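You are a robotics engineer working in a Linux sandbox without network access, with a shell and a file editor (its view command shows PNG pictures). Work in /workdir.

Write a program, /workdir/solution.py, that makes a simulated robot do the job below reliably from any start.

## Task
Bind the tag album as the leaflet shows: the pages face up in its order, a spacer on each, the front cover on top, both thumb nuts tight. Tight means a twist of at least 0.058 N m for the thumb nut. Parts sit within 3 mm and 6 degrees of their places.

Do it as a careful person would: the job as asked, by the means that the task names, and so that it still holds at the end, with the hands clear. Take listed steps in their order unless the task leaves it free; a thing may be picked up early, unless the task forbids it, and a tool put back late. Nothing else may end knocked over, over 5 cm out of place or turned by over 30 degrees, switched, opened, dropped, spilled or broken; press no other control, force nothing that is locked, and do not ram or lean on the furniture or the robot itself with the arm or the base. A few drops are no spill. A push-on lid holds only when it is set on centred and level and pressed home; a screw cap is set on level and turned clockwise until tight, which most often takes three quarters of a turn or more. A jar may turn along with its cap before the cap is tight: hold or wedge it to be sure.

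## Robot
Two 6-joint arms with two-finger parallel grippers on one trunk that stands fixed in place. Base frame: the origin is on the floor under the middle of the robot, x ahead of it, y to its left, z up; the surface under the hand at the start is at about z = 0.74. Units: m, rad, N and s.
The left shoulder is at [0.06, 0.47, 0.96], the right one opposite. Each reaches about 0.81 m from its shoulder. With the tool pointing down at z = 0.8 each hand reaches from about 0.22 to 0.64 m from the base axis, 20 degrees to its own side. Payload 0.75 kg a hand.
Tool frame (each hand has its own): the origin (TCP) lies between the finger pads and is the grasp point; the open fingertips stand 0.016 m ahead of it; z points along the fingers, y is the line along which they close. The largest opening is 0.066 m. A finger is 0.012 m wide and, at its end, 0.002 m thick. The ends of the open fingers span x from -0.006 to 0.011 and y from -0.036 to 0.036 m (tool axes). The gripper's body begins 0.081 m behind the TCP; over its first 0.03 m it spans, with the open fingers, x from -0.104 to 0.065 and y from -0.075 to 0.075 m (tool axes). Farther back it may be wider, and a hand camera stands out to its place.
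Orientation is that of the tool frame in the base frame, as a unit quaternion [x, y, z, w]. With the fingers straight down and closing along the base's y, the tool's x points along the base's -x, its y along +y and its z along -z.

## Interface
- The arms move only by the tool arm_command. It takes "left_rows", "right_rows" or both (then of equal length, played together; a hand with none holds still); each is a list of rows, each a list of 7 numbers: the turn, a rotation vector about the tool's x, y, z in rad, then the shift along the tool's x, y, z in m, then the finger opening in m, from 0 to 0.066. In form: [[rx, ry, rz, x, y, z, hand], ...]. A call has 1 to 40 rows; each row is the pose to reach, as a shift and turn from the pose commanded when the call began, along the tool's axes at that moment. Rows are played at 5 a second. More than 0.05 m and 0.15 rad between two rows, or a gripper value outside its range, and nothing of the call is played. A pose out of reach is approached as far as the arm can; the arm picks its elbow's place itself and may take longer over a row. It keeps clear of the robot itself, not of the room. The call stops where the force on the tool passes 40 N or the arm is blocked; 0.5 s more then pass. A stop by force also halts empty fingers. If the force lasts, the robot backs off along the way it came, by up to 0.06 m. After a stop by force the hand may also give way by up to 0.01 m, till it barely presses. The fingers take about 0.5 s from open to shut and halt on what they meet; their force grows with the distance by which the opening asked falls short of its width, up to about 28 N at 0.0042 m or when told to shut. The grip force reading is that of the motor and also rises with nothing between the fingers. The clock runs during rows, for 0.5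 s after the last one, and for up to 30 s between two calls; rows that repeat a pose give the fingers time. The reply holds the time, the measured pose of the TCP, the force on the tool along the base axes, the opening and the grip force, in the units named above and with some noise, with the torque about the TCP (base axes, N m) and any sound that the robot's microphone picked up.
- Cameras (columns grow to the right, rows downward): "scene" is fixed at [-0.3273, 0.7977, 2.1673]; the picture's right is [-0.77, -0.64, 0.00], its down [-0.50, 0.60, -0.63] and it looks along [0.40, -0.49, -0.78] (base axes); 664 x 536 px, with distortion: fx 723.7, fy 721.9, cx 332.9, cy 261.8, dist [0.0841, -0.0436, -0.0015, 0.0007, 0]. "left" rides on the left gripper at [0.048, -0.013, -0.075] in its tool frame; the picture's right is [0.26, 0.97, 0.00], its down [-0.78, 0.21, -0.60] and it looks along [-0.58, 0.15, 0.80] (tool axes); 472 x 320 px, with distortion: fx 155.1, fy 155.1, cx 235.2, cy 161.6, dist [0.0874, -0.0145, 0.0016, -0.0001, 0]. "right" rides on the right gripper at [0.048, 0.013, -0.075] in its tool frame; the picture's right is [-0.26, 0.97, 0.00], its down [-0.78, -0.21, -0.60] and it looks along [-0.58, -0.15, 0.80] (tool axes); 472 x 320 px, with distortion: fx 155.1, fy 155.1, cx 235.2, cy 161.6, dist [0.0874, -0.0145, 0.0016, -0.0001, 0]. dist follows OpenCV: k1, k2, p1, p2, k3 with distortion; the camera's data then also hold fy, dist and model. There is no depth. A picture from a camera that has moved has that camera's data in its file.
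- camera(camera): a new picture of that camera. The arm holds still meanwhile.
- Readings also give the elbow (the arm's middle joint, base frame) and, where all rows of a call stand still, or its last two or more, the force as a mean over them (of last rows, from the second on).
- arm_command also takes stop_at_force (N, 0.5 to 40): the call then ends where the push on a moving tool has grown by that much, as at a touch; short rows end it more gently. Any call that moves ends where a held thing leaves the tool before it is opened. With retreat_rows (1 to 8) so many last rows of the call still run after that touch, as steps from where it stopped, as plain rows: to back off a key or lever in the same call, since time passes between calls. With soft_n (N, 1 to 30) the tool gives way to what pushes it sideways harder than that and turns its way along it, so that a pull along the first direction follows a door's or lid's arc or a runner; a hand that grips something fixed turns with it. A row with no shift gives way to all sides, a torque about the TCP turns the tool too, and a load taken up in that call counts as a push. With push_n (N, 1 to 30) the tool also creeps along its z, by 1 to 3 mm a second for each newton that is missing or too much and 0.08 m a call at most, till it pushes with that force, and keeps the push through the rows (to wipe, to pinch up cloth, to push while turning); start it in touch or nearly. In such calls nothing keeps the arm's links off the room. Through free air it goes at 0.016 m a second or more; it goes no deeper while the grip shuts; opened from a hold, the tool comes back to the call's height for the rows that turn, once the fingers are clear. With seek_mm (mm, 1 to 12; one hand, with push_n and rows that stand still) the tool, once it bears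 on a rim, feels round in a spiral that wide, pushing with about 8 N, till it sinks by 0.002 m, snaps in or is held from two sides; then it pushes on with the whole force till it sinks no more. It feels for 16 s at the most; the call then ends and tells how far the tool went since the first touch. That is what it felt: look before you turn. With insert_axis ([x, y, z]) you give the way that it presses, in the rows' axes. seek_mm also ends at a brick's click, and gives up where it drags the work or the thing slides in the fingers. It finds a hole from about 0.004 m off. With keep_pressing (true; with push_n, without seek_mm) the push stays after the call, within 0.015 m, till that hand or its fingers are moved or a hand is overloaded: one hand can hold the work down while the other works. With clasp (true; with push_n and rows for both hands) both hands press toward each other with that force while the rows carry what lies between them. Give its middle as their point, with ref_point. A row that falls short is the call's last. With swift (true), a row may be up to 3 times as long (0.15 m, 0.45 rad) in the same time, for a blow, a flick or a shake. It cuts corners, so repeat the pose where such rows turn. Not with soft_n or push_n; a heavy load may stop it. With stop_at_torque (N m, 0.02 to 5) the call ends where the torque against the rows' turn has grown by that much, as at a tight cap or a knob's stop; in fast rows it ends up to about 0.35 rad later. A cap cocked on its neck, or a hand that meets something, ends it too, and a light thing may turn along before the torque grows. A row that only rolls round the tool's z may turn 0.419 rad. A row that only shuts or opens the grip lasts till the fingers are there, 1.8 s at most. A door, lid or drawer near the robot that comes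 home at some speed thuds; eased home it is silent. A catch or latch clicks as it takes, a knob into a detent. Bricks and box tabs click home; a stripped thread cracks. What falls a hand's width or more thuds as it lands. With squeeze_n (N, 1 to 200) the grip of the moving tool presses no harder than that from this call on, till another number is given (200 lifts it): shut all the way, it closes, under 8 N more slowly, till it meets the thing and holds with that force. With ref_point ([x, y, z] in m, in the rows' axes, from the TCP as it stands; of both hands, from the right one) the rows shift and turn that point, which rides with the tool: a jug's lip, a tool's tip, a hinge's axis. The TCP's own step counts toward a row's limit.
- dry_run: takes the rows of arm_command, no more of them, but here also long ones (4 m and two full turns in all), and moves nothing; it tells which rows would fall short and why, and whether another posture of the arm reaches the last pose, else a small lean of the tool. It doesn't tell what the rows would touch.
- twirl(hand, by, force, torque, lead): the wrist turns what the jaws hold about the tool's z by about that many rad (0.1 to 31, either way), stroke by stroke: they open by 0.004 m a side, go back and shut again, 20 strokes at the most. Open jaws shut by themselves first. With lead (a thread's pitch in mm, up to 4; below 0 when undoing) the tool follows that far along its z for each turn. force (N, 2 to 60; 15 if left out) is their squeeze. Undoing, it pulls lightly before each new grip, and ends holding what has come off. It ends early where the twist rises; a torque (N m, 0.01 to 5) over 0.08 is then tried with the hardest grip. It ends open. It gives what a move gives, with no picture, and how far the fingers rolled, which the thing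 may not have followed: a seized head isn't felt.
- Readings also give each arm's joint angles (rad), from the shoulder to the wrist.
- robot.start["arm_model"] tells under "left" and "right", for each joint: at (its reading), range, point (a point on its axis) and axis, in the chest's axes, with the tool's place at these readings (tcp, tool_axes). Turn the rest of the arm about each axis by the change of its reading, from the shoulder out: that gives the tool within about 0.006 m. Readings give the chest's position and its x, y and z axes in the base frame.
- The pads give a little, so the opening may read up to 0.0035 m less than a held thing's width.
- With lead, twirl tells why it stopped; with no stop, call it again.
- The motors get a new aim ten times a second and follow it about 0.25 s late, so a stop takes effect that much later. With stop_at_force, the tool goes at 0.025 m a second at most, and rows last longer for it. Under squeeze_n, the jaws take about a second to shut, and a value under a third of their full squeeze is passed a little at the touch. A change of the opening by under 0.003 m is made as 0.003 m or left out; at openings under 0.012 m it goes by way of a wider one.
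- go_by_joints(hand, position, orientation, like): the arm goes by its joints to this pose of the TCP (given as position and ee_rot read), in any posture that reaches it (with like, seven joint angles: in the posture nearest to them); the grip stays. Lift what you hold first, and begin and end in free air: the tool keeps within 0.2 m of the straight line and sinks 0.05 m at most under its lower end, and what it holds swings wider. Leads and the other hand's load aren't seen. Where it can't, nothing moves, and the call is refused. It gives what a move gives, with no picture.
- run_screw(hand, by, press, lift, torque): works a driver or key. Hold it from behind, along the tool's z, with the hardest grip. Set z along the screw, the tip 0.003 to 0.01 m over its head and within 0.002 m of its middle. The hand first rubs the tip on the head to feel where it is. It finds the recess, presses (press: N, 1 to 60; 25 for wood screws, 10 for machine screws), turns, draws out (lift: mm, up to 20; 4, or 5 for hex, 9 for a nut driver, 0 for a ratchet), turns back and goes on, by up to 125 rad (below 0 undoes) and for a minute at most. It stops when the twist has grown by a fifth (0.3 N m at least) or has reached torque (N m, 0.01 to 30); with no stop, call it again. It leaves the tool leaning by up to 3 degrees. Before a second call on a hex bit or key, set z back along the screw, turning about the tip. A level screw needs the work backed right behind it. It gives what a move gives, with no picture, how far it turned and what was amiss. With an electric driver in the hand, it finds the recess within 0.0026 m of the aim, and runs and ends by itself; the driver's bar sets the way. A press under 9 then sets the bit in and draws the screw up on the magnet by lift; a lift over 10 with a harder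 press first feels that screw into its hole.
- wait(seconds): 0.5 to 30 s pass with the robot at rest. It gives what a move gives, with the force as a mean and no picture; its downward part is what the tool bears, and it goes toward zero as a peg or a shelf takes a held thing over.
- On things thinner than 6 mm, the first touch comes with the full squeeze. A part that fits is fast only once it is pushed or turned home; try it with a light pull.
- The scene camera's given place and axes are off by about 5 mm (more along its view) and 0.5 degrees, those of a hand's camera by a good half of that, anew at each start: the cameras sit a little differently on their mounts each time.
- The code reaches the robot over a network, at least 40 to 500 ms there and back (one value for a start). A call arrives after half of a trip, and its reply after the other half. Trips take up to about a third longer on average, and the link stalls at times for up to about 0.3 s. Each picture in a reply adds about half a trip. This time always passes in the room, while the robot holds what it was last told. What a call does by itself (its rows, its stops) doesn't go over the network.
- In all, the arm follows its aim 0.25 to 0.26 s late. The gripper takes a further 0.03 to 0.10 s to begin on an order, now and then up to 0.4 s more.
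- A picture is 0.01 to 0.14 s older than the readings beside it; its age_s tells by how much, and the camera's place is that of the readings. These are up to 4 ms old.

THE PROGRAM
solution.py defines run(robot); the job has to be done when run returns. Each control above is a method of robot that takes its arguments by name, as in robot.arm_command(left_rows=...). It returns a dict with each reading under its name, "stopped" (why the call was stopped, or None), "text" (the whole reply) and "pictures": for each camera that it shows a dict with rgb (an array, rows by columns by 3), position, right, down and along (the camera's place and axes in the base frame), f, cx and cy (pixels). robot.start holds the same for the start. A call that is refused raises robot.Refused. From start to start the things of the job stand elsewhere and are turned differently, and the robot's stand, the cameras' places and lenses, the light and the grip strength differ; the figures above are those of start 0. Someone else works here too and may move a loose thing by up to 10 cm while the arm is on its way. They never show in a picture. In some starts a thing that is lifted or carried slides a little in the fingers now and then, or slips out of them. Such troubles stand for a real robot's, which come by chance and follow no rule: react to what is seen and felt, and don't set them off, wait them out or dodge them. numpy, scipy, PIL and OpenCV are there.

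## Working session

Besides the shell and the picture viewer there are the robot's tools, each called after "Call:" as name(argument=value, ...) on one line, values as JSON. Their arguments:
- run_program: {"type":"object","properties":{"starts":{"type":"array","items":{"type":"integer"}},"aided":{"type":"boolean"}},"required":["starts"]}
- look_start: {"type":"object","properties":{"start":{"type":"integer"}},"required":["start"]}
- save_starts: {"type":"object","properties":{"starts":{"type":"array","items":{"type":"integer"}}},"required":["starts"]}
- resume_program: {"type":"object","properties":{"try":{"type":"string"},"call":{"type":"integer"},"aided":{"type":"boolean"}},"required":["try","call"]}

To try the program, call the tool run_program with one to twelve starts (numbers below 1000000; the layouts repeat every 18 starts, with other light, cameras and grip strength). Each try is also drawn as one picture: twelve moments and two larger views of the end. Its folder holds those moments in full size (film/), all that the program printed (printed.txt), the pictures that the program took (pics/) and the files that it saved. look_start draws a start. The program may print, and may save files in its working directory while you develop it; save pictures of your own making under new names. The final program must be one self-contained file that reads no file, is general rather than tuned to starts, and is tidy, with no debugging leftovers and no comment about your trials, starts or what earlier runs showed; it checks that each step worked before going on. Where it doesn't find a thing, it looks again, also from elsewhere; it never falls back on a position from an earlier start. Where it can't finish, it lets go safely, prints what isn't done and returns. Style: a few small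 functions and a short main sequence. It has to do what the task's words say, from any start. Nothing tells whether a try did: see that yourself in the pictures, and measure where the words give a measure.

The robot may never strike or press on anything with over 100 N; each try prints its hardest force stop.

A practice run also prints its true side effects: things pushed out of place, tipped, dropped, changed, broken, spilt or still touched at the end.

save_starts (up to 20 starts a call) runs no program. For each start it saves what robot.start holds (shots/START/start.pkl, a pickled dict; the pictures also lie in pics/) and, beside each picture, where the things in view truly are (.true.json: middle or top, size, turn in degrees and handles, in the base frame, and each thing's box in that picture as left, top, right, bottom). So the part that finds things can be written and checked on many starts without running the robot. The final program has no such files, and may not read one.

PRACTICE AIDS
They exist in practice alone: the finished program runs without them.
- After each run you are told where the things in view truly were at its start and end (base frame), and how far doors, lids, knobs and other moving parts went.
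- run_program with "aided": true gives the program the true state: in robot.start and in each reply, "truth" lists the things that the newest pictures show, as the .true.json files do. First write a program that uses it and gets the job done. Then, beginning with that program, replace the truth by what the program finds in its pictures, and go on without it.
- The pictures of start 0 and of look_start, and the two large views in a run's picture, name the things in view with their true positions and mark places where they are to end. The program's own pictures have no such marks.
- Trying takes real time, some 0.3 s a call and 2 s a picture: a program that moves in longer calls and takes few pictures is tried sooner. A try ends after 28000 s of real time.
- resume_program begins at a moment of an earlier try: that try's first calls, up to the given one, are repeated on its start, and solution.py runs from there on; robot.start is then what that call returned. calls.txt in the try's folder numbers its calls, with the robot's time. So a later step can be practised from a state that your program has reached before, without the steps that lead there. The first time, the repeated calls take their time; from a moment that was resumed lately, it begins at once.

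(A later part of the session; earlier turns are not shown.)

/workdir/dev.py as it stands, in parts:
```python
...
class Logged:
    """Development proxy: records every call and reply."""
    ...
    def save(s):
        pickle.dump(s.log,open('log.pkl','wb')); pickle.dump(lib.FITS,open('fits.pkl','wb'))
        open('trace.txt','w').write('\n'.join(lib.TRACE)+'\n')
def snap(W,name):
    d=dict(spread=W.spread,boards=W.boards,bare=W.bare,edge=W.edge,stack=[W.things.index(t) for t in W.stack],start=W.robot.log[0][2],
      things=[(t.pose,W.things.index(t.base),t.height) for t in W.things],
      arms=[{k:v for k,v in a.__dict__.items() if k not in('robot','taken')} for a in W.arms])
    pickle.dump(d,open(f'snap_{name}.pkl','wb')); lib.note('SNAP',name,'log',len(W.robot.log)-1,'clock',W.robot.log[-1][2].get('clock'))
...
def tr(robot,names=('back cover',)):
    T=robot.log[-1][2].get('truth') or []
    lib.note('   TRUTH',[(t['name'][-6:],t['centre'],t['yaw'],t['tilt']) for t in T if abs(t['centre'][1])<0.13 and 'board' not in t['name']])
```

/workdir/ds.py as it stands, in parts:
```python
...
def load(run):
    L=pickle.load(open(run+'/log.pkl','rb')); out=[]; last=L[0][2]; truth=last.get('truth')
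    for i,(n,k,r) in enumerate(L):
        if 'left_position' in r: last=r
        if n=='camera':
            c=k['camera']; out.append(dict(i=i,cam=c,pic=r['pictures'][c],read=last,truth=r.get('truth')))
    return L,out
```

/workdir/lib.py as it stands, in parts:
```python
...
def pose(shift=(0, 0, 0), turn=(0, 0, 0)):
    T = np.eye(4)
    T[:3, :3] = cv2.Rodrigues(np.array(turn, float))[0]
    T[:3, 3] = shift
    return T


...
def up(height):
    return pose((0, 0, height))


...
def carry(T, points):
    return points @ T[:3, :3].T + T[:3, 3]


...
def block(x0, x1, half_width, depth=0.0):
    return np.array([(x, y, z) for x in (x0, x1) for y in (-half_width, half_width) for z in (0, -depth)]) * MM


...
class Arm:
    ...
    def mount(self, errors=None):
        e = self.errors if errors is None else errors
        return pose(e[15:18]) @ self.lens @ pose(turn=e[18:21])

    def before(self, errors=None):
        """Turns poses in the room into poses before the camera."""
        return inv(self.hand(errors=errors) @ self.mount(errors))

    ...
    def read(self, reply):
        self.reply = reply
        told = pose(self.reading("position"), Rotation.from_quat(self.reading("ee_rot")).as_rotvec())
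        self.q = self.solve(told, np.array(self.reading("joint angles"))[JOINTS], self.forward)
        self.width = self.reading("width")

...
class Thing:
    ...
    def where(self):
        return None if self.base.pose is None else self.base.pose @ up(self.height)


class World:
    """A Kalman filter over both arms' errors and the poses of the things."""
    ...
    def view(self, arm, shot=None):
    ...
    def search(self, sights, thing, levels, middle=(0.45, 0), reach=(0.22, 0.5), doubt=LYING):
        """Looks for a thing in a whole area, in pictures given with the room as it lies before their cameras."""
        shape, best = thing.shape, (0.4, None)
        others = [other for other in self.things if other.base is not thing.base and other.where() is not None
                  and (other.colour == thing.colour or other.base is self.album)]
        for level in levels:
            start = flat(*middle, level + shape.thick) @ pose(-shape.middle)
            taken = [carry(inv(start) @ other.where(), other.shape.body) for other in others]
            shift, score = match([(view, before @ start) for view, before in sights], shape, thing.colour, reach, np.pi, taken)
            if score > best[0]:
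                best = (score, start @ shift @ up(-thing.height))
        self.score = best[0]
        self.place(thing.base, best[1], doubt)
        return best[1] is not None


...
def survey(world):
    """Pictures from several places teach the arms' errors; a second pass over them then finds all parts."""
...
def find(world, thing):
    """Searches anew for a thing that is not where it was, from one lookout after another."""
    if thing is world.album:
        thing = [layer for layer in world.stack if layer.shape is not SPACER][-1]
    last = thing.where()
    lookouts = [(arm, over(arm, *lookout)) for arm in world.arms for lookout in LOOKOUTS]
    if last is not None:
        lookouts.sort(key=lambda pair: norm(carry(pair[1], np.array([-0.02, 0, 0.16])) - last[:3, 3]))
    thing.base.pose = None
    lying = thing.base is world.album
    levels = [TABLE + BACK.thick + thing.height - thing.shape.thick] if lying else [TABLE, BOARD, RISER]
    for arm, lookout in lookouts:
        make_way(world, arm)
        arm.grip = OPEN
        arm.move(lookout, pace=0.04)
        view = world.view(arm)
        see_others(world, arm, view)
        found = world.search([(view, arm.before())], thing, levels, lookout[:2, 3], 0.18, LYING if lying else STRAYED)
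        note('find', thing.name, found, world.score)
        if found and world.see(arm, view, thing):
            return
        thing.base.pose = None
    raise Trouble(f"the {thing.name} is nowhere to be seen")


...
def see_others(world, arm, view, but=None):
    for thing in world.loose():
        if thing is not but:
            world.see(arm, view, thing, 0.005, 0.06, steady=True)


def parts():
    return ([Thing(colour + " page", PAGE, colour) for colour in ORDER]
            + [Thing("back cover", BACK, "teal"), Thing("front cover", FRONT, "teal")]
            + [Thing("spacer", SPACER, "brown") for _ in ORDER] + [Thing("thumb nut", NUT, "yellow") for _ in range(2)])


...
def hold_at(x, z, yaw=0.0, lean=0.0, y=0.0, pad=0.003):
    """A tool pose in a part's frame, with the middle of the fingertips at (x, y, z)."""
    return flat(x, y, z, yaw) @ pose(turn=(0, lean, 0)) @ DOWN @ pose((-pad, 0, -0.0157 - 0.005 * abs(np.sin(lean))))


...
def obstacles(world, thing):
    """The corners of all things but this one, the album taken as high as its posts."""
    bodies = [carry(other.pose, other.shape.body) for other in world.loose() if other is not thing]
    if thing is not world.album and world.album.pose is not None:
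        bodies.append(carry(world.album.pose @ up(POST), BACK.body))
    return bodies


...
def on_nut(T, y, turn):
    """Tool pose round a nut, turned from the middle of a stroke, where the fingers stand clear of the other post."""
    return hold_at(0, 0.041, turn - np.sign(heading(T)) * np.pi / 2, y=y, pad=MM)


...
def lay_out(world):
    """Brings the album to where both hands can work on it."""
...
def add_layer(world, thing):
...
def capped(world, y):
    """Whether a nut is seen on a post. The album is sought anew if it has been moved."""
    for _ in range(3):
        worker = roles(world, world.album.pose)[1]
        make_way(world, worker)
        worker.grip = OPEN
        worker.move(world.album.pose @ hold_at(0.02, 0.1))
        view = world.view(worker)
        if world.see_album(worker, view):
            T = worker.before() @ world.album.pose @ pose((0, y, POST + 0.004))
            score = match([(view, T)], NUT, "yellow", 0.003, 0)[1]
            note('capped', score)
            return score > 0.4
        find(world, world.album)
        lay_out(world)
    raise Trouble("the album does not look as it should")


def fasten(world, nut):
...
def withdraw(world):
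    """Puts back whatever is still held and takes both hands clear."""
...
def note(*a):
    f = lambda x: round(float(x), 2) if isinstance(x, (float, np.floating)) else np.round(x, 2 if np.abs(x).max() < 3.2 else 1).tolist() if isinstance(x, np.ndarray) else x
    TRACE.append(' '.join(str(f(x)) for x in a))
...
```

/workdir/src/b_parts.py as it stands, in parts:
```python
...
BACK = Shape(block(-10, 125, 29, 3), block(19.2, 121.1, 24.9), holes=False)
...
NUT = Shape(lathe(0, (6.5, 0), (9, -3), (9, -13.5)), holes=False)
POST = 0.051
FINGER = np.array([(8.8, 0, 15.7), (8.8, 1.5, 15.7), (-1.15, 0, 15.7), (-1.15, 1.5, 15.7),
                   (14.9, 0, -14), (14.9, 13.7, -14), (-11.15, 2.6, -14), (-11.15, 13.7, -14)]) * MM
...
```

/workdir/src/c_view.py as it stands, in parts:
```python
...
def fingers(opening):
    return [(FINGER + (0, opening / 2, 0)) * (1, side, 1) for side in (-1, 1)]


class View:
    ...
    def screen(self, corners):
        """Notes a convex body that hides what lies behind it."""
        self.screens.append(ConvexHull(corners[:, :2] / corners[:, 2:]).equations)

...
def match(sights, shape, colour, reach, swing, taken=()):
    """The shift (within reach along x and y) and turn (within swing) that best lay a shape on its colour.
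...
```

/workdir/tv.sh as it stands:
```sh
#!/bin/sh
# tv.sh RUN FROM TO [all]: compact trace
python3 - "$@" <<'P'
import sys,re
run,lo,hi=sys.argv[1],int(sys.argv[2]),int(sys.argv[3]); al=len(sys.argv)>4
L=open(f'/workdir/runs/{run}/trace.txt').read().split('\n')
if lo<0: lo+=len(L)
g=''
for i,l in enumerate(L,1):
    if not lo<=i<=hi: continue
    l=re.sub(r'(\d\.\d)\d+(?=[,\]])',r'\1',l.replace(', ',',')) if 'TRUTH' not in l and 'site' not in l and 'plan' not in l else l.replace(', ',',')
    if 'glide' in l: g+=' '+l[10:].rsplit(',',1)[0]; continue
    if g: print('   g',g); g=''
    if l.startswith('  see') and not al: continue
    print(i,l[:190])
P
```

```bash
cd /workdir; ./tv.sh 033_start6 1 500 | grep -v "^   g" | awk '!/stroke [0-9]+ /||/stroke (0|2[2-9]) /' | cut -c1-200
```

```text
1 plan thumb nut right 0.02 [0.0,-0.3,0.0] [0.45,0.04,0.75,0.0,0.0,0.0]
11 take thumb nut right [1.3,-0.3,-0.8,3.7,7.5,13.6]
12 width 16.8
13 in hand thumb nut 1.0 [1.0,0.2,0.7,0.1,1.7,0.4]
14 in hand thumb nut 0.79 [0.1,0.6,1.9,-0.4,0.4,1.1]
24 set down thumb nut True
25 plan thumb nut left 0.02 [0.0,0.0,0.0] False
36 take thumb nut left [0.5,-0.6,-0.5,3.5,5.3,-17.4]
37 width 16.8
38 in hand thumb nut 0.93 [0.6,-0.3,-2.7,0.7,0.3,-0.7]
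39 in hand thumb nut 0.93 [-0.3,-0.3,0.1,-0.7,0.2,-0.6]
42 album moved [2.2,0.8,0.0,-0.1,0.2,-15.1]
54 in hand thumb nut 0.93 [0.0,-0.3,0.1,-0.2,-0.4,-0.6]
55 depth 3.0 [0.2,0.6,-4.3,1.1] [0.3,-0.0,-0.0,0.4,-0.7,0.0]
61 in hand thumb nut 0.87 [-0.0,-0.2,0.5,-0.8,-0.9,-0.4]
62 depth 6.5 [1.5,-1.9,-5.3,-3.1] [-0.0,0.1,0.3,-0.6,-0.5,0.1]
63 low 6.5 [1.5,-1.9,-5.3,-3.1]
75 fence [-0.6,0.5,0.1,10.7]
92 stroke 0 [-0.1,-0.6,-1.4] 16.5
114 stroke 22 [-0.6,-0.2,-0.3] 15.9
115 stroke 23 [0.2,-0.3,0.1] 15.9
116 stroke 24 [-0.0,-0.1,-0.1] 15.9
117 STOPPED 195 stopped in row 6 (left hand): the torque grew by the amount asked; the commanded pose is now the measured one
118 proof [-0.0,0.0,0.1] 15.9
119 proof [0.0,-0.0,0.1] 15.9
122 capped 0.54
123 SNAP 12 log 204 clock None
124    TRUTH [(' cover',[0.372,-0.043,0.767],-88.0,0),('m page',[0.373,-0.042,0.746],-89.0,0),('spacer',[0.372,0.014,0.748],-89.0,0),('m page',[0.372,-0.043,0.754],-89.0,0),('spacer',[0.371,0.01
125 plan thumb nut right 0.02 [0.0,-0.3,0.0] [0.45,0.04,0.75,0.0,0.0,0.0]
136 take thumb nut right [-1.8,-0.4,-0.5,-6.9,-12.5,5.7]
137 width 16.8
138 in hand thumb nut 0.93 [0.4,-0.5,-1.6,0.8,1.1,-0.3]
139 in hand thumb nut 0.94 [-0.4,-0.2,-0.5,-0.2,-0.6,-0.4]
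145 set down thumb nut True
146 plan thumb nut left 0.02 [0.0,0.0,0.0] False
158 take thumb nut left [-0.2,-0.7,-0.2,2.3,1.7,-18.1]
159 width 16.8
160 in hand thumb nut 1.0 [0.8,-0.1,-2.2,0.8,0.6,-0.2]
161 in hand thumb nut 0.86 [0.1,-0.1,0.1,-0.0,0.0,-0.1]
164 album moved [-2.2,-10.6,-0.0,0.0,0.0,75.3]
165 in hand thumb nut 1.0 [0.3,-0.0,0.0,0.3,0.9,-0.0]
168 album moved [-0.0,0.4,-0.0,-0.0,0.0,10.2]
186 in hand thumb nut 0.93 [0.4,-0.2,-0.0,-0.1,-0.0,-0.2]
187 depth 3.0 [0.3,-0.8,-3.8,-3.6] [0.0,-0.1,-0.1,-0.4,-1.0,-0.2]
191 in hand thumb nut 0.93 [0.2,-0.4,0.2,0.1,-0.0,-0.4]
192 depth 6.5 [0.2,-0.6,-4.7,-0.9] [-0.1,-0.2,0.3,0.2,0.0,-0.1]
193 low 6.5 [0.2,-0.6,-4.7,-0.9]
202 fence [-0.7,1.2,-0.5,6.9]
215 stroke 0 [-0.6,-0.7,-0.0] 16.5
229 find front cover True 0.42
231 capped 0.91
239 fence [0.8,-1.0,-1.7,-11.7]
253 stroke 0 [-1.4,1.1,0.3] 15.9
267 capped 0.34
268 find thumb nut False 0.4
269 find thumb nut False 0.4
270 find thumb nut False 0.4
271 find thumb nut False 0.4
272 find thumb nut False 0.4
273 find thumb nut False 0.4
274 find thumb nut False 0.4
275 find thumb nut False 0.4
276 find thumb nut False 0.4
277 find thumb nut False 0.4
278 find thumb nut False 0.4
279 find thumb nut True 0.88
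280 plan thumb nut left 0.02 [0.0,0.0,1.05] False
284 find thumb nut False 0.4
285 find thumb nut True 0.88
286 plan thumb nut left 0.02 [0.0,0.0,1.05] False
301 find thumb nut False 0.4
302 find thumb nut False 0.4
303 find thumb nut True 0.87
304 find thumb nut False 0.4
305 find thumb nut False 0.4
306 find thumb nut False 0.4
307 find thumb nut False 0.4
308 find thumb nut False 0.4
309 find thumb nut False 0.4
310 find thumb nut False 0.4
311 find thumb nut False 0.4
312 find thumb nut False 0.4
313 
```

```bash
cd /workdir; ./tv.sh 033_start6 160 268 all | cut -c1-200 | awk '!/stroke [0-9]+ /||/stroke (0|[6-9]|1[0-3]) /'; sed -n 124p runs/033_start6/trace.txt; python3 - <<'P'
import pickle,cv2,numpy as np
L=pickle.load(open('runs/033_start6/log.pkl','rb'))
ims=[]
idx=[i for i,(n,k,c) in enumerate(L) if n=='camera' and 200<i<480]
print(idx)
for i in idx:
    n,k,c=L[i]
    if i>280 or i<206: print(i,k['camera'],[(t['name'][:1],t['centre'],t['yaw'],t['tilt']) for t in c['truth'] if t['name'] in('thumb nut','back cover') and abs(t['centre'][1])<0.1])
P
```

```text
160 in hand thumb nut 1.0 [0.8,-0.1,-2.2,0.8,0.6,-0.2]
161 in hand thumb nut 0.86 [0.1,-0.1,0.1,-0.0,0.0,-0.1]
162   see top [0.4,0.4] 0.82 [-2.2,-10.3,-0.1,0.0,6.9,78.6]
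163   see posts [0.4,0.4] 0.58 [0.1,-0.4,-0.0,0.2,-0.2,2.4]
164 album moved [-2.2,-10.6,-0.0,0.0,0.0,75.3]
165 in hand thumb nut 1.0 [0.3,-0.0,0.0,0.3,0.9,-0.0]
166   see top [0.5,0.4] 0.8 [-0.3,0.4,-0.1,-0.7,6.9,9.2]
167   see posts [0.5,0.4] 0.5 [0.3,0.1,0.0,-0.1,-0.3,4.6]
168 album moved [-0.0,0.4,-0.0,-0.0,0.0,10.2]
   g  -0.5,-2.0,11.3 -1.2,1.8,6.0 -0.3,2.2,1.2 -0.5,-0.9,7.4 -0.4,0.8,2.2 -0.1,1.2,0.7 0.2,-0.8,7.7 -0.2,-1.6,5.2 -0.0,0.6,2.6 0.3,1.5,0.5 1.5,-0.2,3.1 1.1,-0.4,3.5 -0.2,1.2,4.2 -1.2,0.3,-2.1 -0.8,0.2
186 in hand thumb nut 0.93 [0.4,-0.2,-0.0,-0.1,-0.0,-0.2]
187 depth 3.0 [0.3,-0.8,-3.8,-3.6] [0.0,-0.1,-0.1,-0.4,-1.0,-0.2]
   g  0.3,-0.8,-3.8 0.4,-0.6,-5.0 0.5,-0.7,-5.1
191 in hand thumb nut 0.93 [0.2,-0.4,0.2,0.1,-0.0,-0.4]
192 depth 6.5 [0.2,-0.6,-4.7,-0.9] [-0.1,-0.2,0.3,0.2,0.0,-0.1]
193 low 6.5 [0.2,-0.6,-4.7,-0.9]
194   see top [0.9,0.4] 0.81 [-0.1,1.3,-0.2,-9.7,5.6,-17.9]
   g  -0.9,-1.8,11.2 0.2,0.3,9.6 -0.4,-0.0,6.8 -0.5,-0.2,2.6 1.7,1.5,2.7 0.5,0.3,-0.3 1.0,0.0,-1.4
202 fence [-0.7,1.2,-0.5,6.9]
203   see top [0.6,0.4] 0.9 [0.5,0.9,-0.1,3.0,1.7,-1.3]
204   see top [0.5,0.2] 0.9 [-0.0,-0.1,-0.2,6.9,1.7,-1.3]
   g  -0.3,-0.6,21.7 -0.1,-1.2,19.7 -0.3,1.7,14.1 -0.7,1.0,11.9 -1.2,1.8,8.2 0.4,-1.0,6.6 0.2,-0.6,5.2 0.1,-0.8,3.6 -0.9,0.5,-0.3
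214   see top [0.4,0.1] 0.84 [-0.7,0.1,-0.4,7.4,-4.5,-4.9]
215 stroke 0 [-0.6,-0.7,-0.0] 16.5
221 stroke 6 [-0.1,-0.3,1.7] 15.7
222 stroke 7 [0.5,0.1,1.2] 15.9
223 stroke 8 [0.5,0.1,0.9] 15.9
224 stroke 9 [-0.1,0.5,1.4] 15.7
225 stroke 10 [0.7,0.0,1.0] 15.9
226 stroke 11 [-0.1,-0.3,0.1] 15.7
227 stroke 12 [0.1,0.2,0.0] 14.5
228   see top [1.0,0.4] 0.46 [-6.1,4.5,-0.1,-5.7,13.3,93.6]
229 find front cover True 0.42
230   see top [1.0,0.3] 0.7 [-0.3,0.1,0.5,-2.4,17.3,-5.7]
231 capped 0.91
232   see top [0.9,0.4] 0.81 [-0.5,-1.1,-0.4,-6.3,5.8,-1.7]
   g  -1.4,0.7,12.5 -1.5,0.2,10.0 -1.1,-0.6,6.9 0.8,-0.8,4.0 1.7,0.2,2.6 -0.3,-0.7,-1.3
239 fence [0.8,-1.0,-1.7,-11.7]
240   see top [0.6,0.4] 0.92 [0.4,0.7,-0.2,4.5,3.8,4.8]
241   see top [0.5,0.3] 0.95 [-0.2,-0.4,0.0,7.4,2.8,1.0]
   g  1.3,-1.2,22.8 -0.7,1.2,19.6 -0.6,-0.2,15.0 1.0,-0.5,14.0 1.0,-0.8,12.6 -0.8,1.0,7.5 -1.7,2.2,3.8 0.4,-1.0,3.4 -0.0,-0.8,2.3 -0.3,-0.6,0.4
252   see top [0.4,0.2] 0.86 [-1.7,0.3,-0.6,4.2,-8.9,-8.7]
253 stroke 0 [-1.4,1.1,0.3] 15.9
259 stroke 6 [0.1,0.4,1.1] 15.9
260 stroke 7 [-0.1,0.3,0.9] 15.9
261 stroke 8 [0.1,0.2,0.9] 15.9
262 stroke 9 [-0.0,0.1,0.8] 15.9
263 stroke 10 [-0.2,-0.1,0.7] 15.9
264 stroke 11 [0.3,0.0,0.9] 15.9
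265 stroke 12 [-0.1,-0.2,-0.1] 0.0
266   see top [1.0,0.3] 0.7 [-5.2,18.7,1.0,-5.4,20.5,-168.5]
267 capped 0.34
268 find thumb nut False 0.4
   TRUTH [(' cover', [0.372, -0.043, 0.767], -88.0, 0), ('m page', [0.373, -0.042, 0.746], -89.0, 0), ('spacer', [0.372, 0.014, 0.748], -89.0, 0), ('m page', [0.372, -0.043, 0.754], -89.0, 0), ('spacer', [0.371, 0.014, 0.77], -88.0, 0), ('m page', [0.373, -0.044, 0.761], -88.0, 0), ('spacer', [0.372, 0.015, 0.778], 91.0, 0), ('m page', [0.373, -0.043, 0.769], -88.0, 0), ('spacer', [0.371, 0.014, 0.763], 91.0, 0), ('m page', [0.373, -0.043, 0.776], -89.0, 0), ('spacer', [0.371, 0.013, 0.755], 92.0, 0), (' cover', [0.373, -0.042, 0.782], -89.0, 0), ('mb nut', [0.388, 0.014, 0.79], -6.0, 0)]
[204, 208, 210, 212, 218, 221, 223, 234, 236, 238, 245, 248, 251, 253, 271, 274, 280, 291, 293, 302, 360, 362, 364, 368, 378, 380, 390, 448, 450, 452, 454, 456, 458, 460, 463, 465, 467, 469, 471, 473, 476, 478]
204 left [('b', [0.372, -0.043, 0.767], -88.0, 0), ('t', [0.388, 0.014, 0.79], -6.0, 0)]
291 left [('b', [0.368, -0.041, 0.767], -84.0, 0), ('t', [0.379, 0.017, 0.79], -2.0, 0), ('t', [0.346, 0.014, 0.795], 127.0, 0)]
293 left [('b', [0.368, -0.041, 0.767], -84.0, 0), ('t', [0.379, 0.017, 0.79], -2.0, 0), ('t', [0.346, 0.014, 0.795], 127.0, 0)]
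302 left [('b', [0.368, -0.041, 0.767], -84.0, 0), ('t', [0.379, 0.017, 0.79], -2.0, 0), ('t', [0.346, 0.014, 0.795], 127.0, 0)]
360 left [('b', [0.378, -0.033, 0.767], -82.0, 0), ('t', [0.386, 0.026, 0.79], 0.0, 0), ('t', [0.353, 0.021, 0.792], 121.0, 0)]
362 left [('b', [0.378, -0.033, 0.767], -82.0, 0), ('t', [0.386, 0.026, 0.79], 0.0, 0), ('t', [0.353, 0.021, 0.792], 121.0, 0)]
364 left [('b', [0.378, -0.033, 0.767], -82.0, 0), ('t', [0.386, 0.026, 0.79], 0.0, 0), ('t', [0.353, 0.021, 0.792], 121.0, 0)]
368 right [('b', [0.378, -0.033, 0.767], -82.0, 0), ('t', [0.386, 0.026, 0.79], 0.0, 0), ('t', [0.353, 0.021, 0.792], 121.0, 0)]
378 left [('b', [0.378, -0.033, 0.767], -82.0, 0), ('t', [0.386, 0.026, 0.79], 0.0, 0), ('t', [0.353, 0.021, 0.792], 121.0, 0)]
380 left [('b', [0.378, -0.033, 0.767], -82.0, 0), ('t', [0.386, 0.026, 0.79], 0.0, 0), ('t', [0.353, 0.021, 0.792], 121.0, 0)]
390 left [('b', [0.378, -0.033, 0.767], -82.0, 0), ('t', [0.386, 0.026, 0.79], 0.0, 0), ('t', [0.353, 0.021, 0.792], 121.0, 0)]
448 left [('b', [0.386, -0.024, 0.767], -91.0, 0), ('t', [0.404, 0.032, 0.79], -8.0, 0), ('t', [0.37, 0.033, 0.79], 116.0, 0)]
450 left [('b', [0.386, -0.024, 0.767], -91.0, 0), ('t', [0.404, 0.032, 0.79], -8.0, 0), ('t', [0.37, 0.033, 0.79], 116.0, 0)]
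452 left [('b', [0.386, -0.024, 0.767], -91.0, 0), ('t', [0.404, 0.032, 0.79], -8.0, 0), ('t', [0.37, 0.033, 0.79], 116.0, 0)]
454 left [('b', [0.386, -0.024, 0.767], -91.0, 0), ('t', [0.404, 0.032, 0.79], -8.0, 0), ('t', [0.37, 0.033, 0.79], 116.0, 0)]
456 left [('b', [0.386, -0.024, 0.767], -91.0, 0), ('t', [0.404, 0.032, 0.79], -8.0, 0), ('t', [0.37, 0.033, 0.79], 116.0, 0)]
458 left [('b', [0.386, -0.024, 0.767], -91.0, 0), ('t', [0.404, 0.032, 0.79], -8.0, 0), ('t', [0.37, 0.033, 0.79], 116.0, 0)]
460 left [('b', [0.386, -0.024, 0.767], -91.0, 0), ('t', [0.404, 0.032, 0.79], -8.0, 0), ('t', [0.37, 0.033, 0.79], 116.0, 0)]
463 right [('b', [0.386, -0.024, 0.767], -91.0, 0), ('t', [0.404, 0.032, 0.79], -8.0, 0), ('t', [0.37, 0.033, 0.79], 116.0, 0)]
465 right [('b', [0.386, -0.024, 0.767], -91.0, 0), ('t', [0.404, 0.032, 0.79], -8.0, 0), ('t', [0.37, 0.033, 0.79], 116.0, 0)]
467 right [('b', [0.386, -0.024, 0.767], -91.0, 0), ('t', [0.404, 0.032, 0.79], -8.0, 0), ('t', [0.37, 0.033, 0.79], 116.0, 0)]
469 right [('b', [0.386, -0.024, 0.767], -91.0, 0), ('t', [0.404, 0.032, 0.79], -8.0, 0), ('t', [0.37, 0.033, 0.79], 116.0, 0)]
471 right [('b', [0.386, -0.024, 0.767], -91.0, 0), ('t', [0.404, 0.032, 0.79], -8.0, 0), ('t', [0.37, 0.033, 0.79], 116.0, 0)]
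473 right [('b', [0.386, -0.024, 0.767], -91.0, 0), ('t', [0.404, 0.032, 0.79], -8.0, 0), ('t', [0.37, 0.033, 0.79], 116.0, 0)]
476 left [('b', [0.386, -0.024, 0.767], -91.0, 0), ('t', [0.404, 0.032, 0.79], -8.0, 0), ('t', [0.37, 0.033, 0.79], 116.0, 0)]
478 left [('b', [0.386, -0.024, 0.767], -91.0, 0), ('t', [0.404, 0.032, 0.79], -8.0, 0), ('t', [0.37, 0.033, 0.79], 116.0, 0)]
```

```bash
cd /workdir; python3 - <<'P'
import pickle,numpy as np
L=pickle.load(open('runs/033_start6/log.pkl','rb'))
def show(lo,hi):
    out=[]
    for i in range(lo,hi):
        n,k,c=L[i]
        if n!='arm_command' or 'left_rows' not in k: continue
        r=k['left_rows']; kind='turn' if r[-1][2]>1 else 'back' if r[-1][2]<-1 else 'shut' if r[-1][6]==0 else 'open'
        s='%s F%s Tz%.2f w%.1f z%.1f'%(kind,np.round(c['left_wrist_force']).astype(int).tolist(),c['left_ft_torque'][2],c['left_width']*1e3,c['left_position'][2]*1e3)
        out.append(s.replace(', ',','))
        if kind=='open': print(i,' | '.join(out)); out=[]
show(330,358); print(); show(420,446); print(); show(170,195)
P
```

```text
331 turn F[2,-2,2] Tz0.10 w15.7 z801.8 | open F[1,-1,0] Tz0.04 w26.7 z801.7
335 back F[-2,3,0] Tz0.05 w26.7 z801.7 | shut F[4,-5,5] Tz-0.02 w15.9 z801.6 | turn F[2,-4,0] Tz0.03 w15.7 z801.5 | open F[2,-2,0] Tz0.01 w26.7 z801.4
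339 back F[-2,3,0] Tz-0.02 w26.7 z801.1 | shut F[2,-4,5] Tz0.00 w15.9 z801.1 | turn F[1,-3,1] Tz0.02 w15.9 z801.0 | open F[-6,9,0] Tz0.03 w27.0 z801.9
343 back F[1,1,1] Tz-0.01 w27.0 z801.9 | shut F[4,-5,6] Tz-0.02 w15.7 z801.8 | turn F[-3,8,0] Tz0.04 w15.7 z801.7 | open F[2,-2,1] Tz0.00 w26.7 z801.5
347 back F[-2,3,0] Tz0.02 w26.7 z800.9 | shut F[3,-5,3] Tz0.02 w15.9 z800.8 | turn F[-5,8,0] Tz-0.01 w15.9 z800.6 | open F[1,-1,0] Tz-0.01 w27.0 z800.6
351 back F[2,-2,2] Tz-0.01 w27.0 z800.5 | shut F[3,-3,2] Tz-0.01 w15.7 z800.5 | turn F[0,1,2] Tz0.04 w15.7 z800.4 | open F[-3,4,0] Tz-0.02 w26.7 z800.5
354 back F[2,-5,1] Tz-0.02 w27.0 z800.3 | shut F[-2,2,0] Tz-0.01 w14.5 z800.3 | open F[-4,4,1] Tz0.00 w26.7 z800.4
355 open F[0,1,-5] Tz-0.01 w26.7 z854.6

423 back F[0,2,-1] Tz-0.02 w27.0 z801.5 | shut F[1,-1,0] Tz-0.04 w15.9 z801.5 | turn F[1,-1,0] Tz0.01 w15.9 z801.5 | open F[0,-1,0] Tz0.04 w27.0 z801.4
427 back F[0,0,0] Tz0.01 w27.0 z801.5 | shut F[0,-1,0] Tz-0.02 w15.9 z801.4 | turn F[1,-2,1] Tz0.00 w15.9 z801.3 | open F[0,-1,0] Tz0.04 w27.0 z801.3
431 back F[-1,0,0] Tz0.01 w27.0 z801.3 | shut F[2,-2,2] Tz0.05 w15.9 z801.3 | turn F[-1,3,0] Tz0.07 w15.9 z801.2 | open F[-1,3,0] Tz0.06 w27.0 z801.3
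435 back F[-5,6,0] Tz0.00 w27.0 z801.5 | shut F[-2,5,1] Tz0.00 w15.9 z801.6 | turn F[1,-2,1] Tz0.04 w15.9 z801.5 | open F[2,-2,0] Tz0.03 w27.0 z801.4
439 back F[5,-7,0] Tz-0.01 w27.0 z801.0 | shut F[2,-3,2] Tz0.03 w15.9 z800.7 | turn F[2,-3,0] Tz0.08 w15.9 z800.4 | open F[2,-3,1] Tz0.06 w27.0 z800.4
442 back F[-1,-1,2] Tz-0.03 w27.0 z800.3 | shut F[1,0,-1] Tz-0.01 w0.0 z800.3 | open F[1,-1,0] Tz-0.01 w27.0 z800.3
443 open F[-1,1,-5] Tz0.04 w27.0 z856.1

172 shut F[1,-2,0] Tz0.00 w15.9 z801.4 | turn F[0,-1,0] Tz0.02 w15.9 z801.3 | open F[-1,1,1] Tz0.01 w27.0 z801.3
176 back F[-3,5,0] Tz0.03 w27.0 z801.3 | shut F[-7,10,1] Tz-0.01 w15.9 z801.7 | turn F[0,0,0] Tz0.05 w15.9 z802.1 | open F[-1,2,1] Tz0.01 w27.0 z802.1
180 back F[0,-4,0] Tz-0.01 w27.0 z800.6 | shut F[2,-2,0] Tz0.00 w15.7 z800.7 | turn F[0,-1,0] Tz0.03 w15.7 z800.4 | open F[0,0,0] Tz0.03 w26.7 z800.5
184 back F[1,-1,0] Tz-0.01 w26.7 z800.6 | shut F[3,-5,1] Tz-0.01 w15.9 z800.6 | turn F[1,-1,0] Tz0.04 w15.9 z800.9 | open F[0,1,-1] Tz0.03 w27.0 z800.9
188 back F[1,-3,1] Tz0.04 w27.0 z801.8 | shut F[2,-2,0] Tz0.00 w15.9 z801.7 | turn F[1,0,-1] Tz0.01 w15.9 z801.4 | open F[-1,1,0] Tz0.03 w27.0 z801.4
192 back F[-1,3,0] Tz0.04 w27.0 z801.5 | shut F[-4,7,0] Tz0.02 w15.9 z801.6 | turn F[3,-4,1] Tz0.06 w15.9 z801.2 | open F[1,-1,0] Tz0.03 w27.0 z801.1
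```

```bash
cd /workdir; python3 - <<'P'
def sub(path,a,b):
    s=open(path).read(); assert s.count(a)==1,(path,a,s.count(a)); open(path,'w').write(s.replace(a,b))
sub('src/h_bind.py','hold_at(0, 0.041, turn','hold_at(0, 0.043, turn')
sub('src/h_bind.py','''pose((0, y, POST + 0.004))
            score = match([(view, T)], NUT, "yellow", 0.003, 0)[1]''','''pose((0, y, POST + 0.009))
            score = match([(view, T)], NUT, "yellow", 0.006, 0)[1]''')
sub('src/h_bind.py','return score > 0.4','return score > 0.3')
sub('src/e_world.py','shape, best = thing.shape, (0.4, None)','shape, best = thing.shape, (0.3, None)')
sub('src/e_world.py','''        others = [other for other in self.things if other.base is not thing.base and other.where() is not None
                  and (other.colour == thing.colour or other.base is self.album)]
''','''        others = [other for other in self.things
                  if other.base is not thing.base and other.where() is not None and other.colour == thing.colour]
''')
sub('src/f_survey.py','''        see_others(world, arm, view)
        found =''','''        see_others(world, arm, view)
        if world.album.pose is not None:
            view.screen(carry(arm.before() @ world.album.pose, BOOK))
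        found =''')
sub('src/b_parts.py','FINGER =','BOOK = block(-13, 128, 32, 62) + (0, 0, 0.059)\nFINGER =')
sub('src/c_view.py','''        self.screens.append(ConvexHull(corners[:, :2] / corners[:, 2:]).equations)''','''        if corners[:, 2].min() > 0:
            self.screens.append(ConvexHull(corners[:, :2] / corners[:, 2:]).equations)''')
sub('src/g_grasp.py','''carry(world.album.pose @ up(POST), BACK.body)''','''carry(world.album.pose, BOOK)''')
P
sh mk.sh; cat > main_dev.py <<'E'
import sys
sys.path.insert(0,'/workdir')
from dev import *
from lib import *
def run(robot):
    robot=Logged(robot); W=None; t0=time.process_time()
    try:
        W=World(robot,parts()); survey(W); snap(W,'survey')
        lay_out(W); snap(W,'laid'); tr(robot)
        T=W.things
        for i,t in enumerate([T[0],T[7],T[1],T[8],T[2],T[9],T[3],T[10],T[4],T[11],T[6]]):
            add_layer(W,t); snap(W,i); tr(robot)
        for i in (12,13):
            fasten(W,T[i]); snap(W,i); tr(robot)
        print('DONE')
    except Exception: note(traceback.format_exc()); print(traceback.format_exc()[-150:])
    try: withdraw(W)
    except Exception: print(traceback.format_exc()[-150:])
    print('cpu',round(time.process_time()-t0)); robot.save()
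E
cp main_dev.py solution.py; python3 - <<'P'
import pickle
from lib import *
# fingers' screen: are all corners in front of the lens?
class R: start=pickle.load(open('shots/0/start.pkl','rb'))
W=World(R,parts()); a=W.arms[1]
for w in (0,0.066):
  for f in fingers(w): print(carry(inv(a.mount()), np.r_[f[:4], f[:4] + 2.2 * (f[4:] - f[:4])])[:,2].min())
P
python3 t23.py 2>&1 | cut -c1-200
```

```text
0.03676515352588806
0.03242868081077211
0.04181468068180994
0.027379153654850226
0 False 0.31 [34. -2.] 1.5 ['back via 42,9 l0.15/5 l0.00/39', 'thum via 42,-9 r0.15/18 r0.00/18'] 3.1
1 False 0.255 [30. -2.] 1.5 ['l0.00/39', 'thum via 42,-7 r0.15/18 r0.00/18'] 1.9
2 False 0.27 [30. -2.] 1.5 ['l0.00/39'] 0.8
3 False 0.26 [30. -2.] 1.5 ['l0.00/39'] 0.9
4 False 0.239 [30. -2.] 1.5 ['l0.00/39'] 1.0
5 False 0.326 [36. -2.] 1.5 ['r0.00/39', 'spac via 45,10 l0.30/18 l0.15/58', 'thum via 42,-9 r0.15/18 r0.00/18'] 5.8
6 False 0.324 [36.  2.] -1.3 ['r0.15/5', 'spac via 45,4 l0.45/18 l0.15/58', 'thum via 44,3 r0.30/18 l0.00/18', 'thum via 44,3 r0.30/18 l0.00/18'] 79.0
7 False 0.273 [31. -2.] 1.5 ['l0.00/39', 'thum via 42,-7 r0.15/18 r0.00/18'] 1.6
8 False 0.326 [36. -3.] 1.5 ['back via 42,7 l0.15/5 l0.00/39', 'thum via 42,-9 r0.15/18 r0.00/18'] 6.6
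9 False 0.244 [29. -6.] 1.5 ['r0.00/5'] 0.9
10 False 0.326 [36. -2.] 1.5 ['l0.00/5', 'thum via 42,-8 r0.15/18 r0.00/18', 'thum via 42,-8 r0.30/18 r0.00/18'] 5.1
11 False 0.231 [30. -2.] 1.5 ['l0.00/39'] 0.9
12 False 0.281 [32. -2.] 1.5 ['l0.00/39', 'thum via 42,-7 r0.30/18 r0.00/18'] 1.2
13 False 0.274 [31. -2.] 1.5 ['r0.30/5'] 0.8
14 False 0.277 [31. -2.] 1.5 ['l0.00/39', 'thum via 41,-8 r0.15/18 r0.00/18'] 1.4
15 False 0.326 [36. -2.] 1.5 ['r0.00/39', 'spac via 45,8 l0.15/18 l0.15/58', 'thum via 42,-9 r0.15/18 r0.00/18'] 5.4
16 False 0.322 [36. -2.] 1.5 ['l0.15/5', 'thum via 43,-7 r0.15/18 r0.00/18', 'thum via 43,-7 r0.30/18 r0.00/18'] 5.9
17 False 0.254 [30. -2.] 1.5 ['r0.00/39'] 0.9
```

Call:
run_program(starts=[0,1,3,9], aided=true)

```text
start 0: the program ran to its end; ended at 1795 s after 961 calls; force stops 0; side effects: none; picture: runs/034_start0/film.png
truly, at the start (base frame, m): back cover middle [0.538, 0.015, 0.767], turned -88.0 degrees; album page middle [0.561, 0.307, 0.76], turned -87.0 degrees; spine spacer middle [0.369, 0.165, 0.758], turned -87.0 degrees; album page middle [0.375, -0.33, 0.76], turned -90.0 degrees; spine spacer middle [0.469, 0.171, 0.758], turned -87.0 degrees; album page middle [0.362, 0.295, 0.76], turned -87.0 degrees; spine spacer middle [0.569, 0.177, 0.758], turned -87.0 degrees; album page middle [0.475, -0.33, 0.76], turned -90.0 degrees; spine spacer middle [0.375, -0.2, 0.758], turned -90.0 degrees; album page middle [0.462, 0.301, 0.76], turned -87.0 degrees; spine spacer middle [0.475, -0.2, 0.758], turned -90.0 degrees; front cover middle [0.575, -0.33, 0.757], turned -90.0 degrees; thumb nut middle [0.55, -0.205, 0.755], turned 90.0 degrees; thumb nut middle [0.602, -0.205, 0.755], turned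 90.0 degrees; page board middle [0.464, 0.266, 0.748], turned -87.0 degrees; cover board middle [0.475, -0.295, 0.748], turned -90.0 degrees
truly, at the end (base frame, m): back cover middle [0.334, 0.024, 0.767], turned 113.0 degrees; album page middle [0.334, 0.025, 0.746], turned 113.0 degrees; album page middle [0.333, 0.024, 0.754], turned 113.0 degrees; album page middle [0.334, 0.024, 0.761], turned 113.0 degrees; album page middle [0.335, 0.024, 0.769], turned 112.0 degrees; album page middle [0.335, 0.024, 0.776], turned 112.0 degrees; front cover middle [0.333, 0.024, 0.781], turned 113.0 degrees; thumb nut middle [0.341, -0.035, 0.79], turned -47.0 degrees; thumb nut middle [0.372, -0.022, 0.792], turned 91.0 degrees; page board middle [0.464, 0.266, 0.748], turned -87.0 degrees; cover board middle [0.475, -0.295, 0.748], turned -90.0 degrees; tea towel middle [0.676, 0.517, 0.761], its own corners [[0.557, 0.588, 0.747], [0.557, 0.432, 0.759], [0.793, 0.446, 0.747], [0.793, 0.587, 0.747]], 32% lying open; linen tray middle [0.675, 0.515, 0.76], turned -90.0 degrees
 "/workdir/lib.py", line 693, in find
    raise Trouble(f"the {thing.name} is nowhere to be seen")
lib.Trouble: the front cover is nowhere to be seen

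cpu 62

start 1: the program ran to its end; ended at 1404 s after 719 calls; force stops 0; side effects: none; picture: runs/034_start1/film.png
truly, at the start (base frame, m): back cover middle [0.42, 0.038, 0.767], turned -112.0 degrees; album page middle [0.514, 0.354, 0.76], turned -73.0 degrees; spine spacer middle [0.36, 0.172, 0.758], turned -73.0 degrees; album page middle [0.335, -0.282, 0.76], turned -88.0 degrees; spine spacer middle [0.456, 0.201, 0.758], turned -73.0 degrees; album page middle [0.322, 0.297, 0.76], turned -73.0 degrees; spine spacer middle [0.551, 0.23, 0.758], turned -73.0 degrees; album page middle [0.435, -0.279, 0.76], turned -88.0 degrees; spine spacer middle [0.331, -0.152, 0.758], turned -88.0 degrees; album page middle [0.418, 0.326, 0.76], turned -73.0 degrees; spine spacer middle [0.431, -0.149, 0.758], turned -88.0 degrees; front cover middle [0.535, -0.276, 0.757], turned -88.0 degrees; thumb nut middle [0.499, -0.145, 0.755], turned -128.0 degrees; thumb nut middle [0.545, -0.132, 0.755], turned -131.0 degrees; page board middle [0.428, 0.292, 0.748], turned -73.0 degrees; cover board middle [0.434, -0.244, 0.748], turned -88.0 degrees
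truly, at the end (base frame, m): back cover middle [0.3, 0.05, 0.767], turned 71.0 degrees; album page middle [0.302, 0.049, 0.747], turned 69.0 degrees; album page middle [0.3, 0.049, 0.754], turned 72.0 degrees; spine spacer middle [0.458, 0.202, 0.758], turned -74.0 degrees; album page middle [0.301, 0.048, 0.761], turned 70.0 degrees; spine spacer middle [0.551, 0.229, 0.758], turned -73.0 degrees; album page middle [0.3, 0.05, 0.768], turned 71.0 degrees; album page middle [0.418, 0.325, 0.76], turned -73.0 degrees; front cover middle [0.535, -0.276, 0.757], turned -88.0 degrees; thumb nut middle [0.499, -0.145, 0.755], turned -128.0 degrees; thumb nut middle [0.545, -0.132, 0.755], turned -131.0 degrees; page board middle [0.428, 0.291, 0.748], turned -73.0 degrees; cover board middle [0.434, -0.244, 0.748], turned -88.0 degrees; tea towel middle [0.626, 0.567, 0.761], its own corners [[0.507, 0.638, 0.747], [0.507, 0.482, 0.759], [0.743, 0.496, 0.747], [0.743, 0.637, 0.747]], 32% lying open; linen tray middle [0.625, 0.565, 0.76], turned -90.0 degrees
le "/workdir/lib.py", line 693, in find
    raise Trouble(f"the {thing.name} is nowhere to be seen")
lib.Trouble: the blue page is nowhere to be seen

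cpu 84

start 3: the program ran to its end; ended at 1844 s after 956 calls; force stops 0; side effects: none; picture: runs/034_start3/film.png
truly, at the start (base frame, m): back cover middle [0.43, 0.043, 0.767], turned -86.0 degrees; album page middle [0.511, 0.348, 0.76], turned -87.0 degrees; spine spacer middle [0.319, 0.207, 0.758], turned -87.0 degrees; album page middle [0.325, -0.28, 0.76], turned -90.0 degrees; spine spacer middle [0.419, 0.212, 0.758], turned -87.0 degrees; album page middle [0.312, 0.337, 0.76], turned -87.0 degrees; spine spacer middle [0.519, 0.218, 0.758], turned -87.0 degrees; album page middle [0.425, -0.28, 0.76], turned -90.0 degrees; spine spacer middle [0.325, -0.15, 0.758], turned -90.0 degrees; album page middle [0.412, 0.342, 0.76], turned -87.0 degrees; spine spacer middle [0.425, -0.15, 0.758], turned -90.0 degrees; front cover middle [0.525, -0.28, 0.757], turned -90.0 degrees; thumb nut middle [0.5, -0.155, 0.755], turned 90.0 degrees; thumb nut middle [0.551, -0.17, 0.755], turned -83.0 degrees; page board middle [0.414, 0.307, 0.748], turned -87.0 degrees; cover board middle [0.425, -0.245, 0.748], turned -90.0 degrees
truly, at the end (base frame, m): album page middle [0.31, 0.038, 0.746], turned 74.0 degrees; album page middle [0.309, 0.037, 0.754], turned 74.0 degrees; album page middle [0.309, 0.037, 0.761], turned 74.0 degrees; album page middle [0.31, 0.037, 0.769], turned 74.0 degrees; album page middle [0.312, 0.037, 0.776], turned 72.0 degrees; front cover middle [0.31, 0.037, 0.782], turned 73.0 degrees; thumb nut middle [0.31, -0.022, 0.79], turned 151.0 degrees; thumb nut middle [0.278, -0.012, 0.79], turned -30.0 degrees; page board middle [0.414, 0.307, 0.748], turned -87.0 degrees; cover board middle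 [0.425, -0.245, 0.748], turned -90.0 degrees; tea towel middle [0.626, 0.567, 0.761], its own corners [[0.507, 0.638, 0.747], [0.507, 0.482, 0.759], [0.743, 0.496, 0.747], [0.743, 0.637, 0.747]], 32% lying open; linen tray middle [0.625, 0.565, 0.76], turned -90.0 degrees
DONE
cpu 55

start 9: the program ran to its end; ended at 1164 s after 679 calls; force stops 0; side effects: none; picture: runs/034_start9/film.png
truly, at the start (base frame, m): back cover middle [0.423, -0.061, 0.767], turned -99.0 degrees; album page middle [0.507, 0.239, 0.76], turned -91.0 degrees; spine spacer middle [0.304, 0.113, 0.758], turned -91.0 degrees; album page middle [0.3, -0.385, 0.76], turned -87.0 degrees; spine spacer middle [0.404, 0.111, 0.758], turned -91.0 degrees; album page middle [0.307, 0.243, 0.76], turned -91.0 degrees; spine spacer middle [0.504, 0.109, 0.758], turned -91.0 degrees; album page middle [0.4, -0.38, 0.76], turned -87.0 degrees; spine spacer middle [0.293, -0.256, 0.758], turned -87.0 degrees; album page middle [0.407, 0.241, 0.76], turned -91.0 degrees; spine spacer middle [0.393, -0.25, 0.758], turned -87.0 degrees; front cover middle [0.499, -0.375, 0.757], turned -87.0 degrees; thumb nut middle [0.468, -0.251, 0.755], turned 93.0 degrees; thumb nut middle [0.52, -0.249, 0.755], turned 93.0 degrees; cover board middle [0.398, -0.345, 0.748], turned -87.0 degrees; leaflet middle [0.712, -0.142, 0.873], turned -82.0 degrees
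truly, at the end (base frame, m): back cover middle [0.301, 0.006, 0.767], turned 85.0 degrees; album page middle [0.301, 0.007, 0.746], turned 84.0 degrees; album page middle [0.302, 0.006, 0.754], turned 85.0 degrees; album page middle [0.302, 0.007, 0.761], turned 85.0 degrees; album page middle [0.3, 0.006, 0.775], turned 85.0 degrees; front cover middle [0.301, 0.007, 0.78], turned 85.0 degrees; thumb nut middle [0.468, -0.251, 0.755], turned 93.0 degrees; thumb nut middle [0.279, -0.049, 0.795], turned -162.0 degrees; cover board middle [0.398, -0.345, 0.748], turned -87.0 degrees; page board middle [0.406, 0.205, 0.748], turned -91.0 degrees; tea towel middle [0.576, 0.467, 0.761], its own corners [[0.457, 0.538, 0.747], [0.457, 0.382, 0.759], [0.693, 0.396, 0.747], [0.693, 0.537, 0.747]], 32% lying open; linen tray middle [0.575, 0.465, 0.76], turned -90.0 degrees; leaflet middle [0.712, -0.142, 0.873], turned -82.0 degrees
    ~~~~~~^^^^^^^^
  File "/workdir/lib.py", line 1159, in fasten
    raise Trouble("a thumb nut is not tight")
lib.Trouble: a thumb nut is not tight

cpu 51
```

```bash
cd /workdir; cat > ev.sh <<'E'
#!/bin/sh
# ev.sh RUN: notable events only
grep -nE "plan|NOT|find|STOPPED|SNAP|capped|proof|fence|set down|Trouble|site" runs/$1/trace.txt | sed 's/, /,/g; s/stopped in row//; s/; the commanded.*//; s/ clock.*//' | cut -c1-110 | tr '\n' '|' | sed 's/plan //g; s/ False|/|/g'; echo
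E
chmod +x ev.sh; ./ev.sh 034_start0; ./tv.sh 034_start0 -75 9999 all | grep -v "find front cover False" | cut -c1-170 | tail -62
```

```text
1:SNAP survey log 28|2:site [0.35,-0.02,0.74,0.0,0.0,1.5]|3:back cover left 0.01 [0.04,-0.15,0.52] [0.42,0.09,0.74,0.0,0.0,0.05]|29:set down back cover True|30:back cover left 0.04 [0.0,0.0,3.14]|56:set down back cover True|59:SNAP laid log 82|61:pink page left 0.06 [0.0,0.0,0.0]|106:SNAP 0 log 126|108:spacer right 0.06 [0.0,0.3,0.0]|159:SNAP 1 log 178|161:yellow page right 0.06 [0.0,0.0,0.0]|202:SNAP 2 log 219|204:spacer left 0.06 [0.0,0.3,0.0]|248:SNAP 3 log 263|250:green page left 0.06 [0.0,0.0,0.0]|293:SNAP 4 log 307|295:spacer left 0.06 [0.0,0.3,0.0]|339:SNAP 5 log 348|341:blue page right 0.06 [0.0,0.0,0.0]|383:SNAP 6 log 390|385:spacer right 0.06 [0.0,0.3,0.0]|431:SNAP 7 log 433|433:purple page left 0.06 [0.0,0.0,0.0]|477:SNAP 8 log 477|479:spacer left 0.06 [0.0,0.3,0.0]|574:SNAP 9 log 558|576:front cover right 0.06 [0.0,0.0,0.0]|619:SNAP 10 log 600|621:thumb nut right 0.02 [0.0,0.0,0.0]|663:fence [-0.2,0.3,-2.2,-3.2]|708:STOPPED 769  4 (right hand): the torque grew by the amount asked|709:proof [-0.24,0.13,0.07] 16.6|710:proof [0.15,-0.09,0.12] 16.9|711:proof [0.09,-0.07,0.14] 16.9|714:capped 0.84|715:SNAP 12 log 779|717:thumb nut right 0.02 [0.0,-0.15,0.0] [0.42,-0.1,0.75,0.0,0.0,0.0]|739:set down thumb nut True|740:thumb nut right 0.02 [0.0,0.0,0.0]|783:fence [1.9,-0.3,-1.0,4.9]|811:find front cover False 0.3|812:find front cover False 0.3|813:find front cover False 0.3|814:find front cover False 0.3|815:find front cover False 0.3|816:find front cover False 0.3|817:find front cover False 0.3|818:find front cover False 0.3|819:find front cover False 0.3|820:find front cover False 0.3|821:find front cover False 0.3|822:find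 front cover False 0.3|828:    if not capped(world,y):|830:  File "/workdir/lib.py",line 1143,in capped|831:    find(world,world.album)|833:  File "/workdir/lib.py",line 693,in find|834:    raise Trouble(f"the {thing.name} is nowhere to be seen")|835:lib.Trouble: the front cover is nowhere to be seen|
   g  -0.2,-0.1,3.2 0.0,0.4,1.1 -0.5,-0.4,-1.0 -0.1,0.0,-2.4 -0.4,-0.5,-5.5
767 in hand thumb nut 0.86 [-0.0,-0.7,0.5,0.5,0.2,-0.7]
768 depth 3.0 [-0.6,-0.2,-4.8,-0.1] [0.2,0.1,0.3,-0.4,-0.1,0.2]
   g  -0.6,-0.2,-4.8 -0.2,-0.5,-6.9
771 in hand thumb nut 0.86 [-0.2,-0.6,1.0,0.6,-0.1,-0.6]
772 depth 6.5 [-0.4,-0.7,-6.4,0.1] [-0.2,0.1,0.4,0.1,-0.4,0.0]
773 low 6.5 [-0.4,-0.7,-6.4,0.1]
774   see top [0.8,0.4] 0.98 [0.5,0.9,0.7,1.0,9.7,-4.8]
   g  -0.4,0.7,15.7 0.7,0.3,14.0 -0.8,-0.4,10.9 -1.7,0.4,6.6 -2.5,1.1,3.5 -1.4,0.6,1.0 1.8,-0.7,-0.4 2.5,-0.7,-1.1
783 fence [1.9,-0.3,-1.0,4.9]
784   see top [0.5,0.4] 0.89 [-1.5,0.6,1.8,4.3,5.6,-8.1]
785   see top [0.5,0.4] 0.83 [0.1,0.2,0.5,0.0,3.5,-5.3]
   g  0.9,1.1,21.4 -0.8,1.1,17.3 0.2,1.3,14.4 0.9,2.3,13.6 0.1,-0.9,11.0 -1.4,-0.7,7.9 0.4,-0.5,2.5 1.1,0.5,1.9 -0.3,-0.0,-0.3
795   see top [0.5,0.4] 0.76 [0.0,0.4,-0.2,0.1,-8.6,-0.2]
796 stroke 0 [1.1,1.5,-0.8] 16.2
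797 stroke 1 [1.1,2.2,-0.7] 16.6
798 stroke 2 [1.2,2.0,0.1] 16.6
799 stroke 3 [1.2,0.1,1.8] 16.9
800 stroke 4 [0.2,-0.0,2.2] 16.9
801 stroke 5 [0.1,-1.1,1.7] 16.2
802 stroke 6 [-0.2,-0.4,0.6] 15.8
803 stroke 7 [-0.5,-0.1,0.1] 15.8
804 stroke 8 [-0.5,0.7,-0.1] 15.8
805 stroke 9 [0.2,0.9,-0.7] 15.8
806 stroke 10 [0.1,0.3,-0.4] 15.8
807 stroke 11 [-0.4,0.6,0.1] 16.2
808 stroke 12 [0.3,-0.2,-0.5] 15.8
809 stroke 13 [0.4,0.5,-0.1] 10.1
810   see top [1.0,0.3] None None
823 Traceback (most recent call last):
824   File "solution.py",line 14,in run
825     fasten(W,T[i]); snap(W,i); tr(robot)
826     ~~~~~~^^^^^^^^
827   File "/workdir/lib.py",line 1155,in fasten
828     if not capped(world,y):
829            ~~~~~~^^^^^^^^^^
830   File "/workdir/lib.py",line 1143,in capped
831     find(world,world.album)
832     ~~~~^^^^^^^^^^^^^^^^^^^^
833   File "/workdir/lib.py",line 693,in find
834     raise Trouble(f"the {thing.name} is nowhere to be seen")
835 lib.Trouble: the front cover is nowhere to be seen
836 
837 
```

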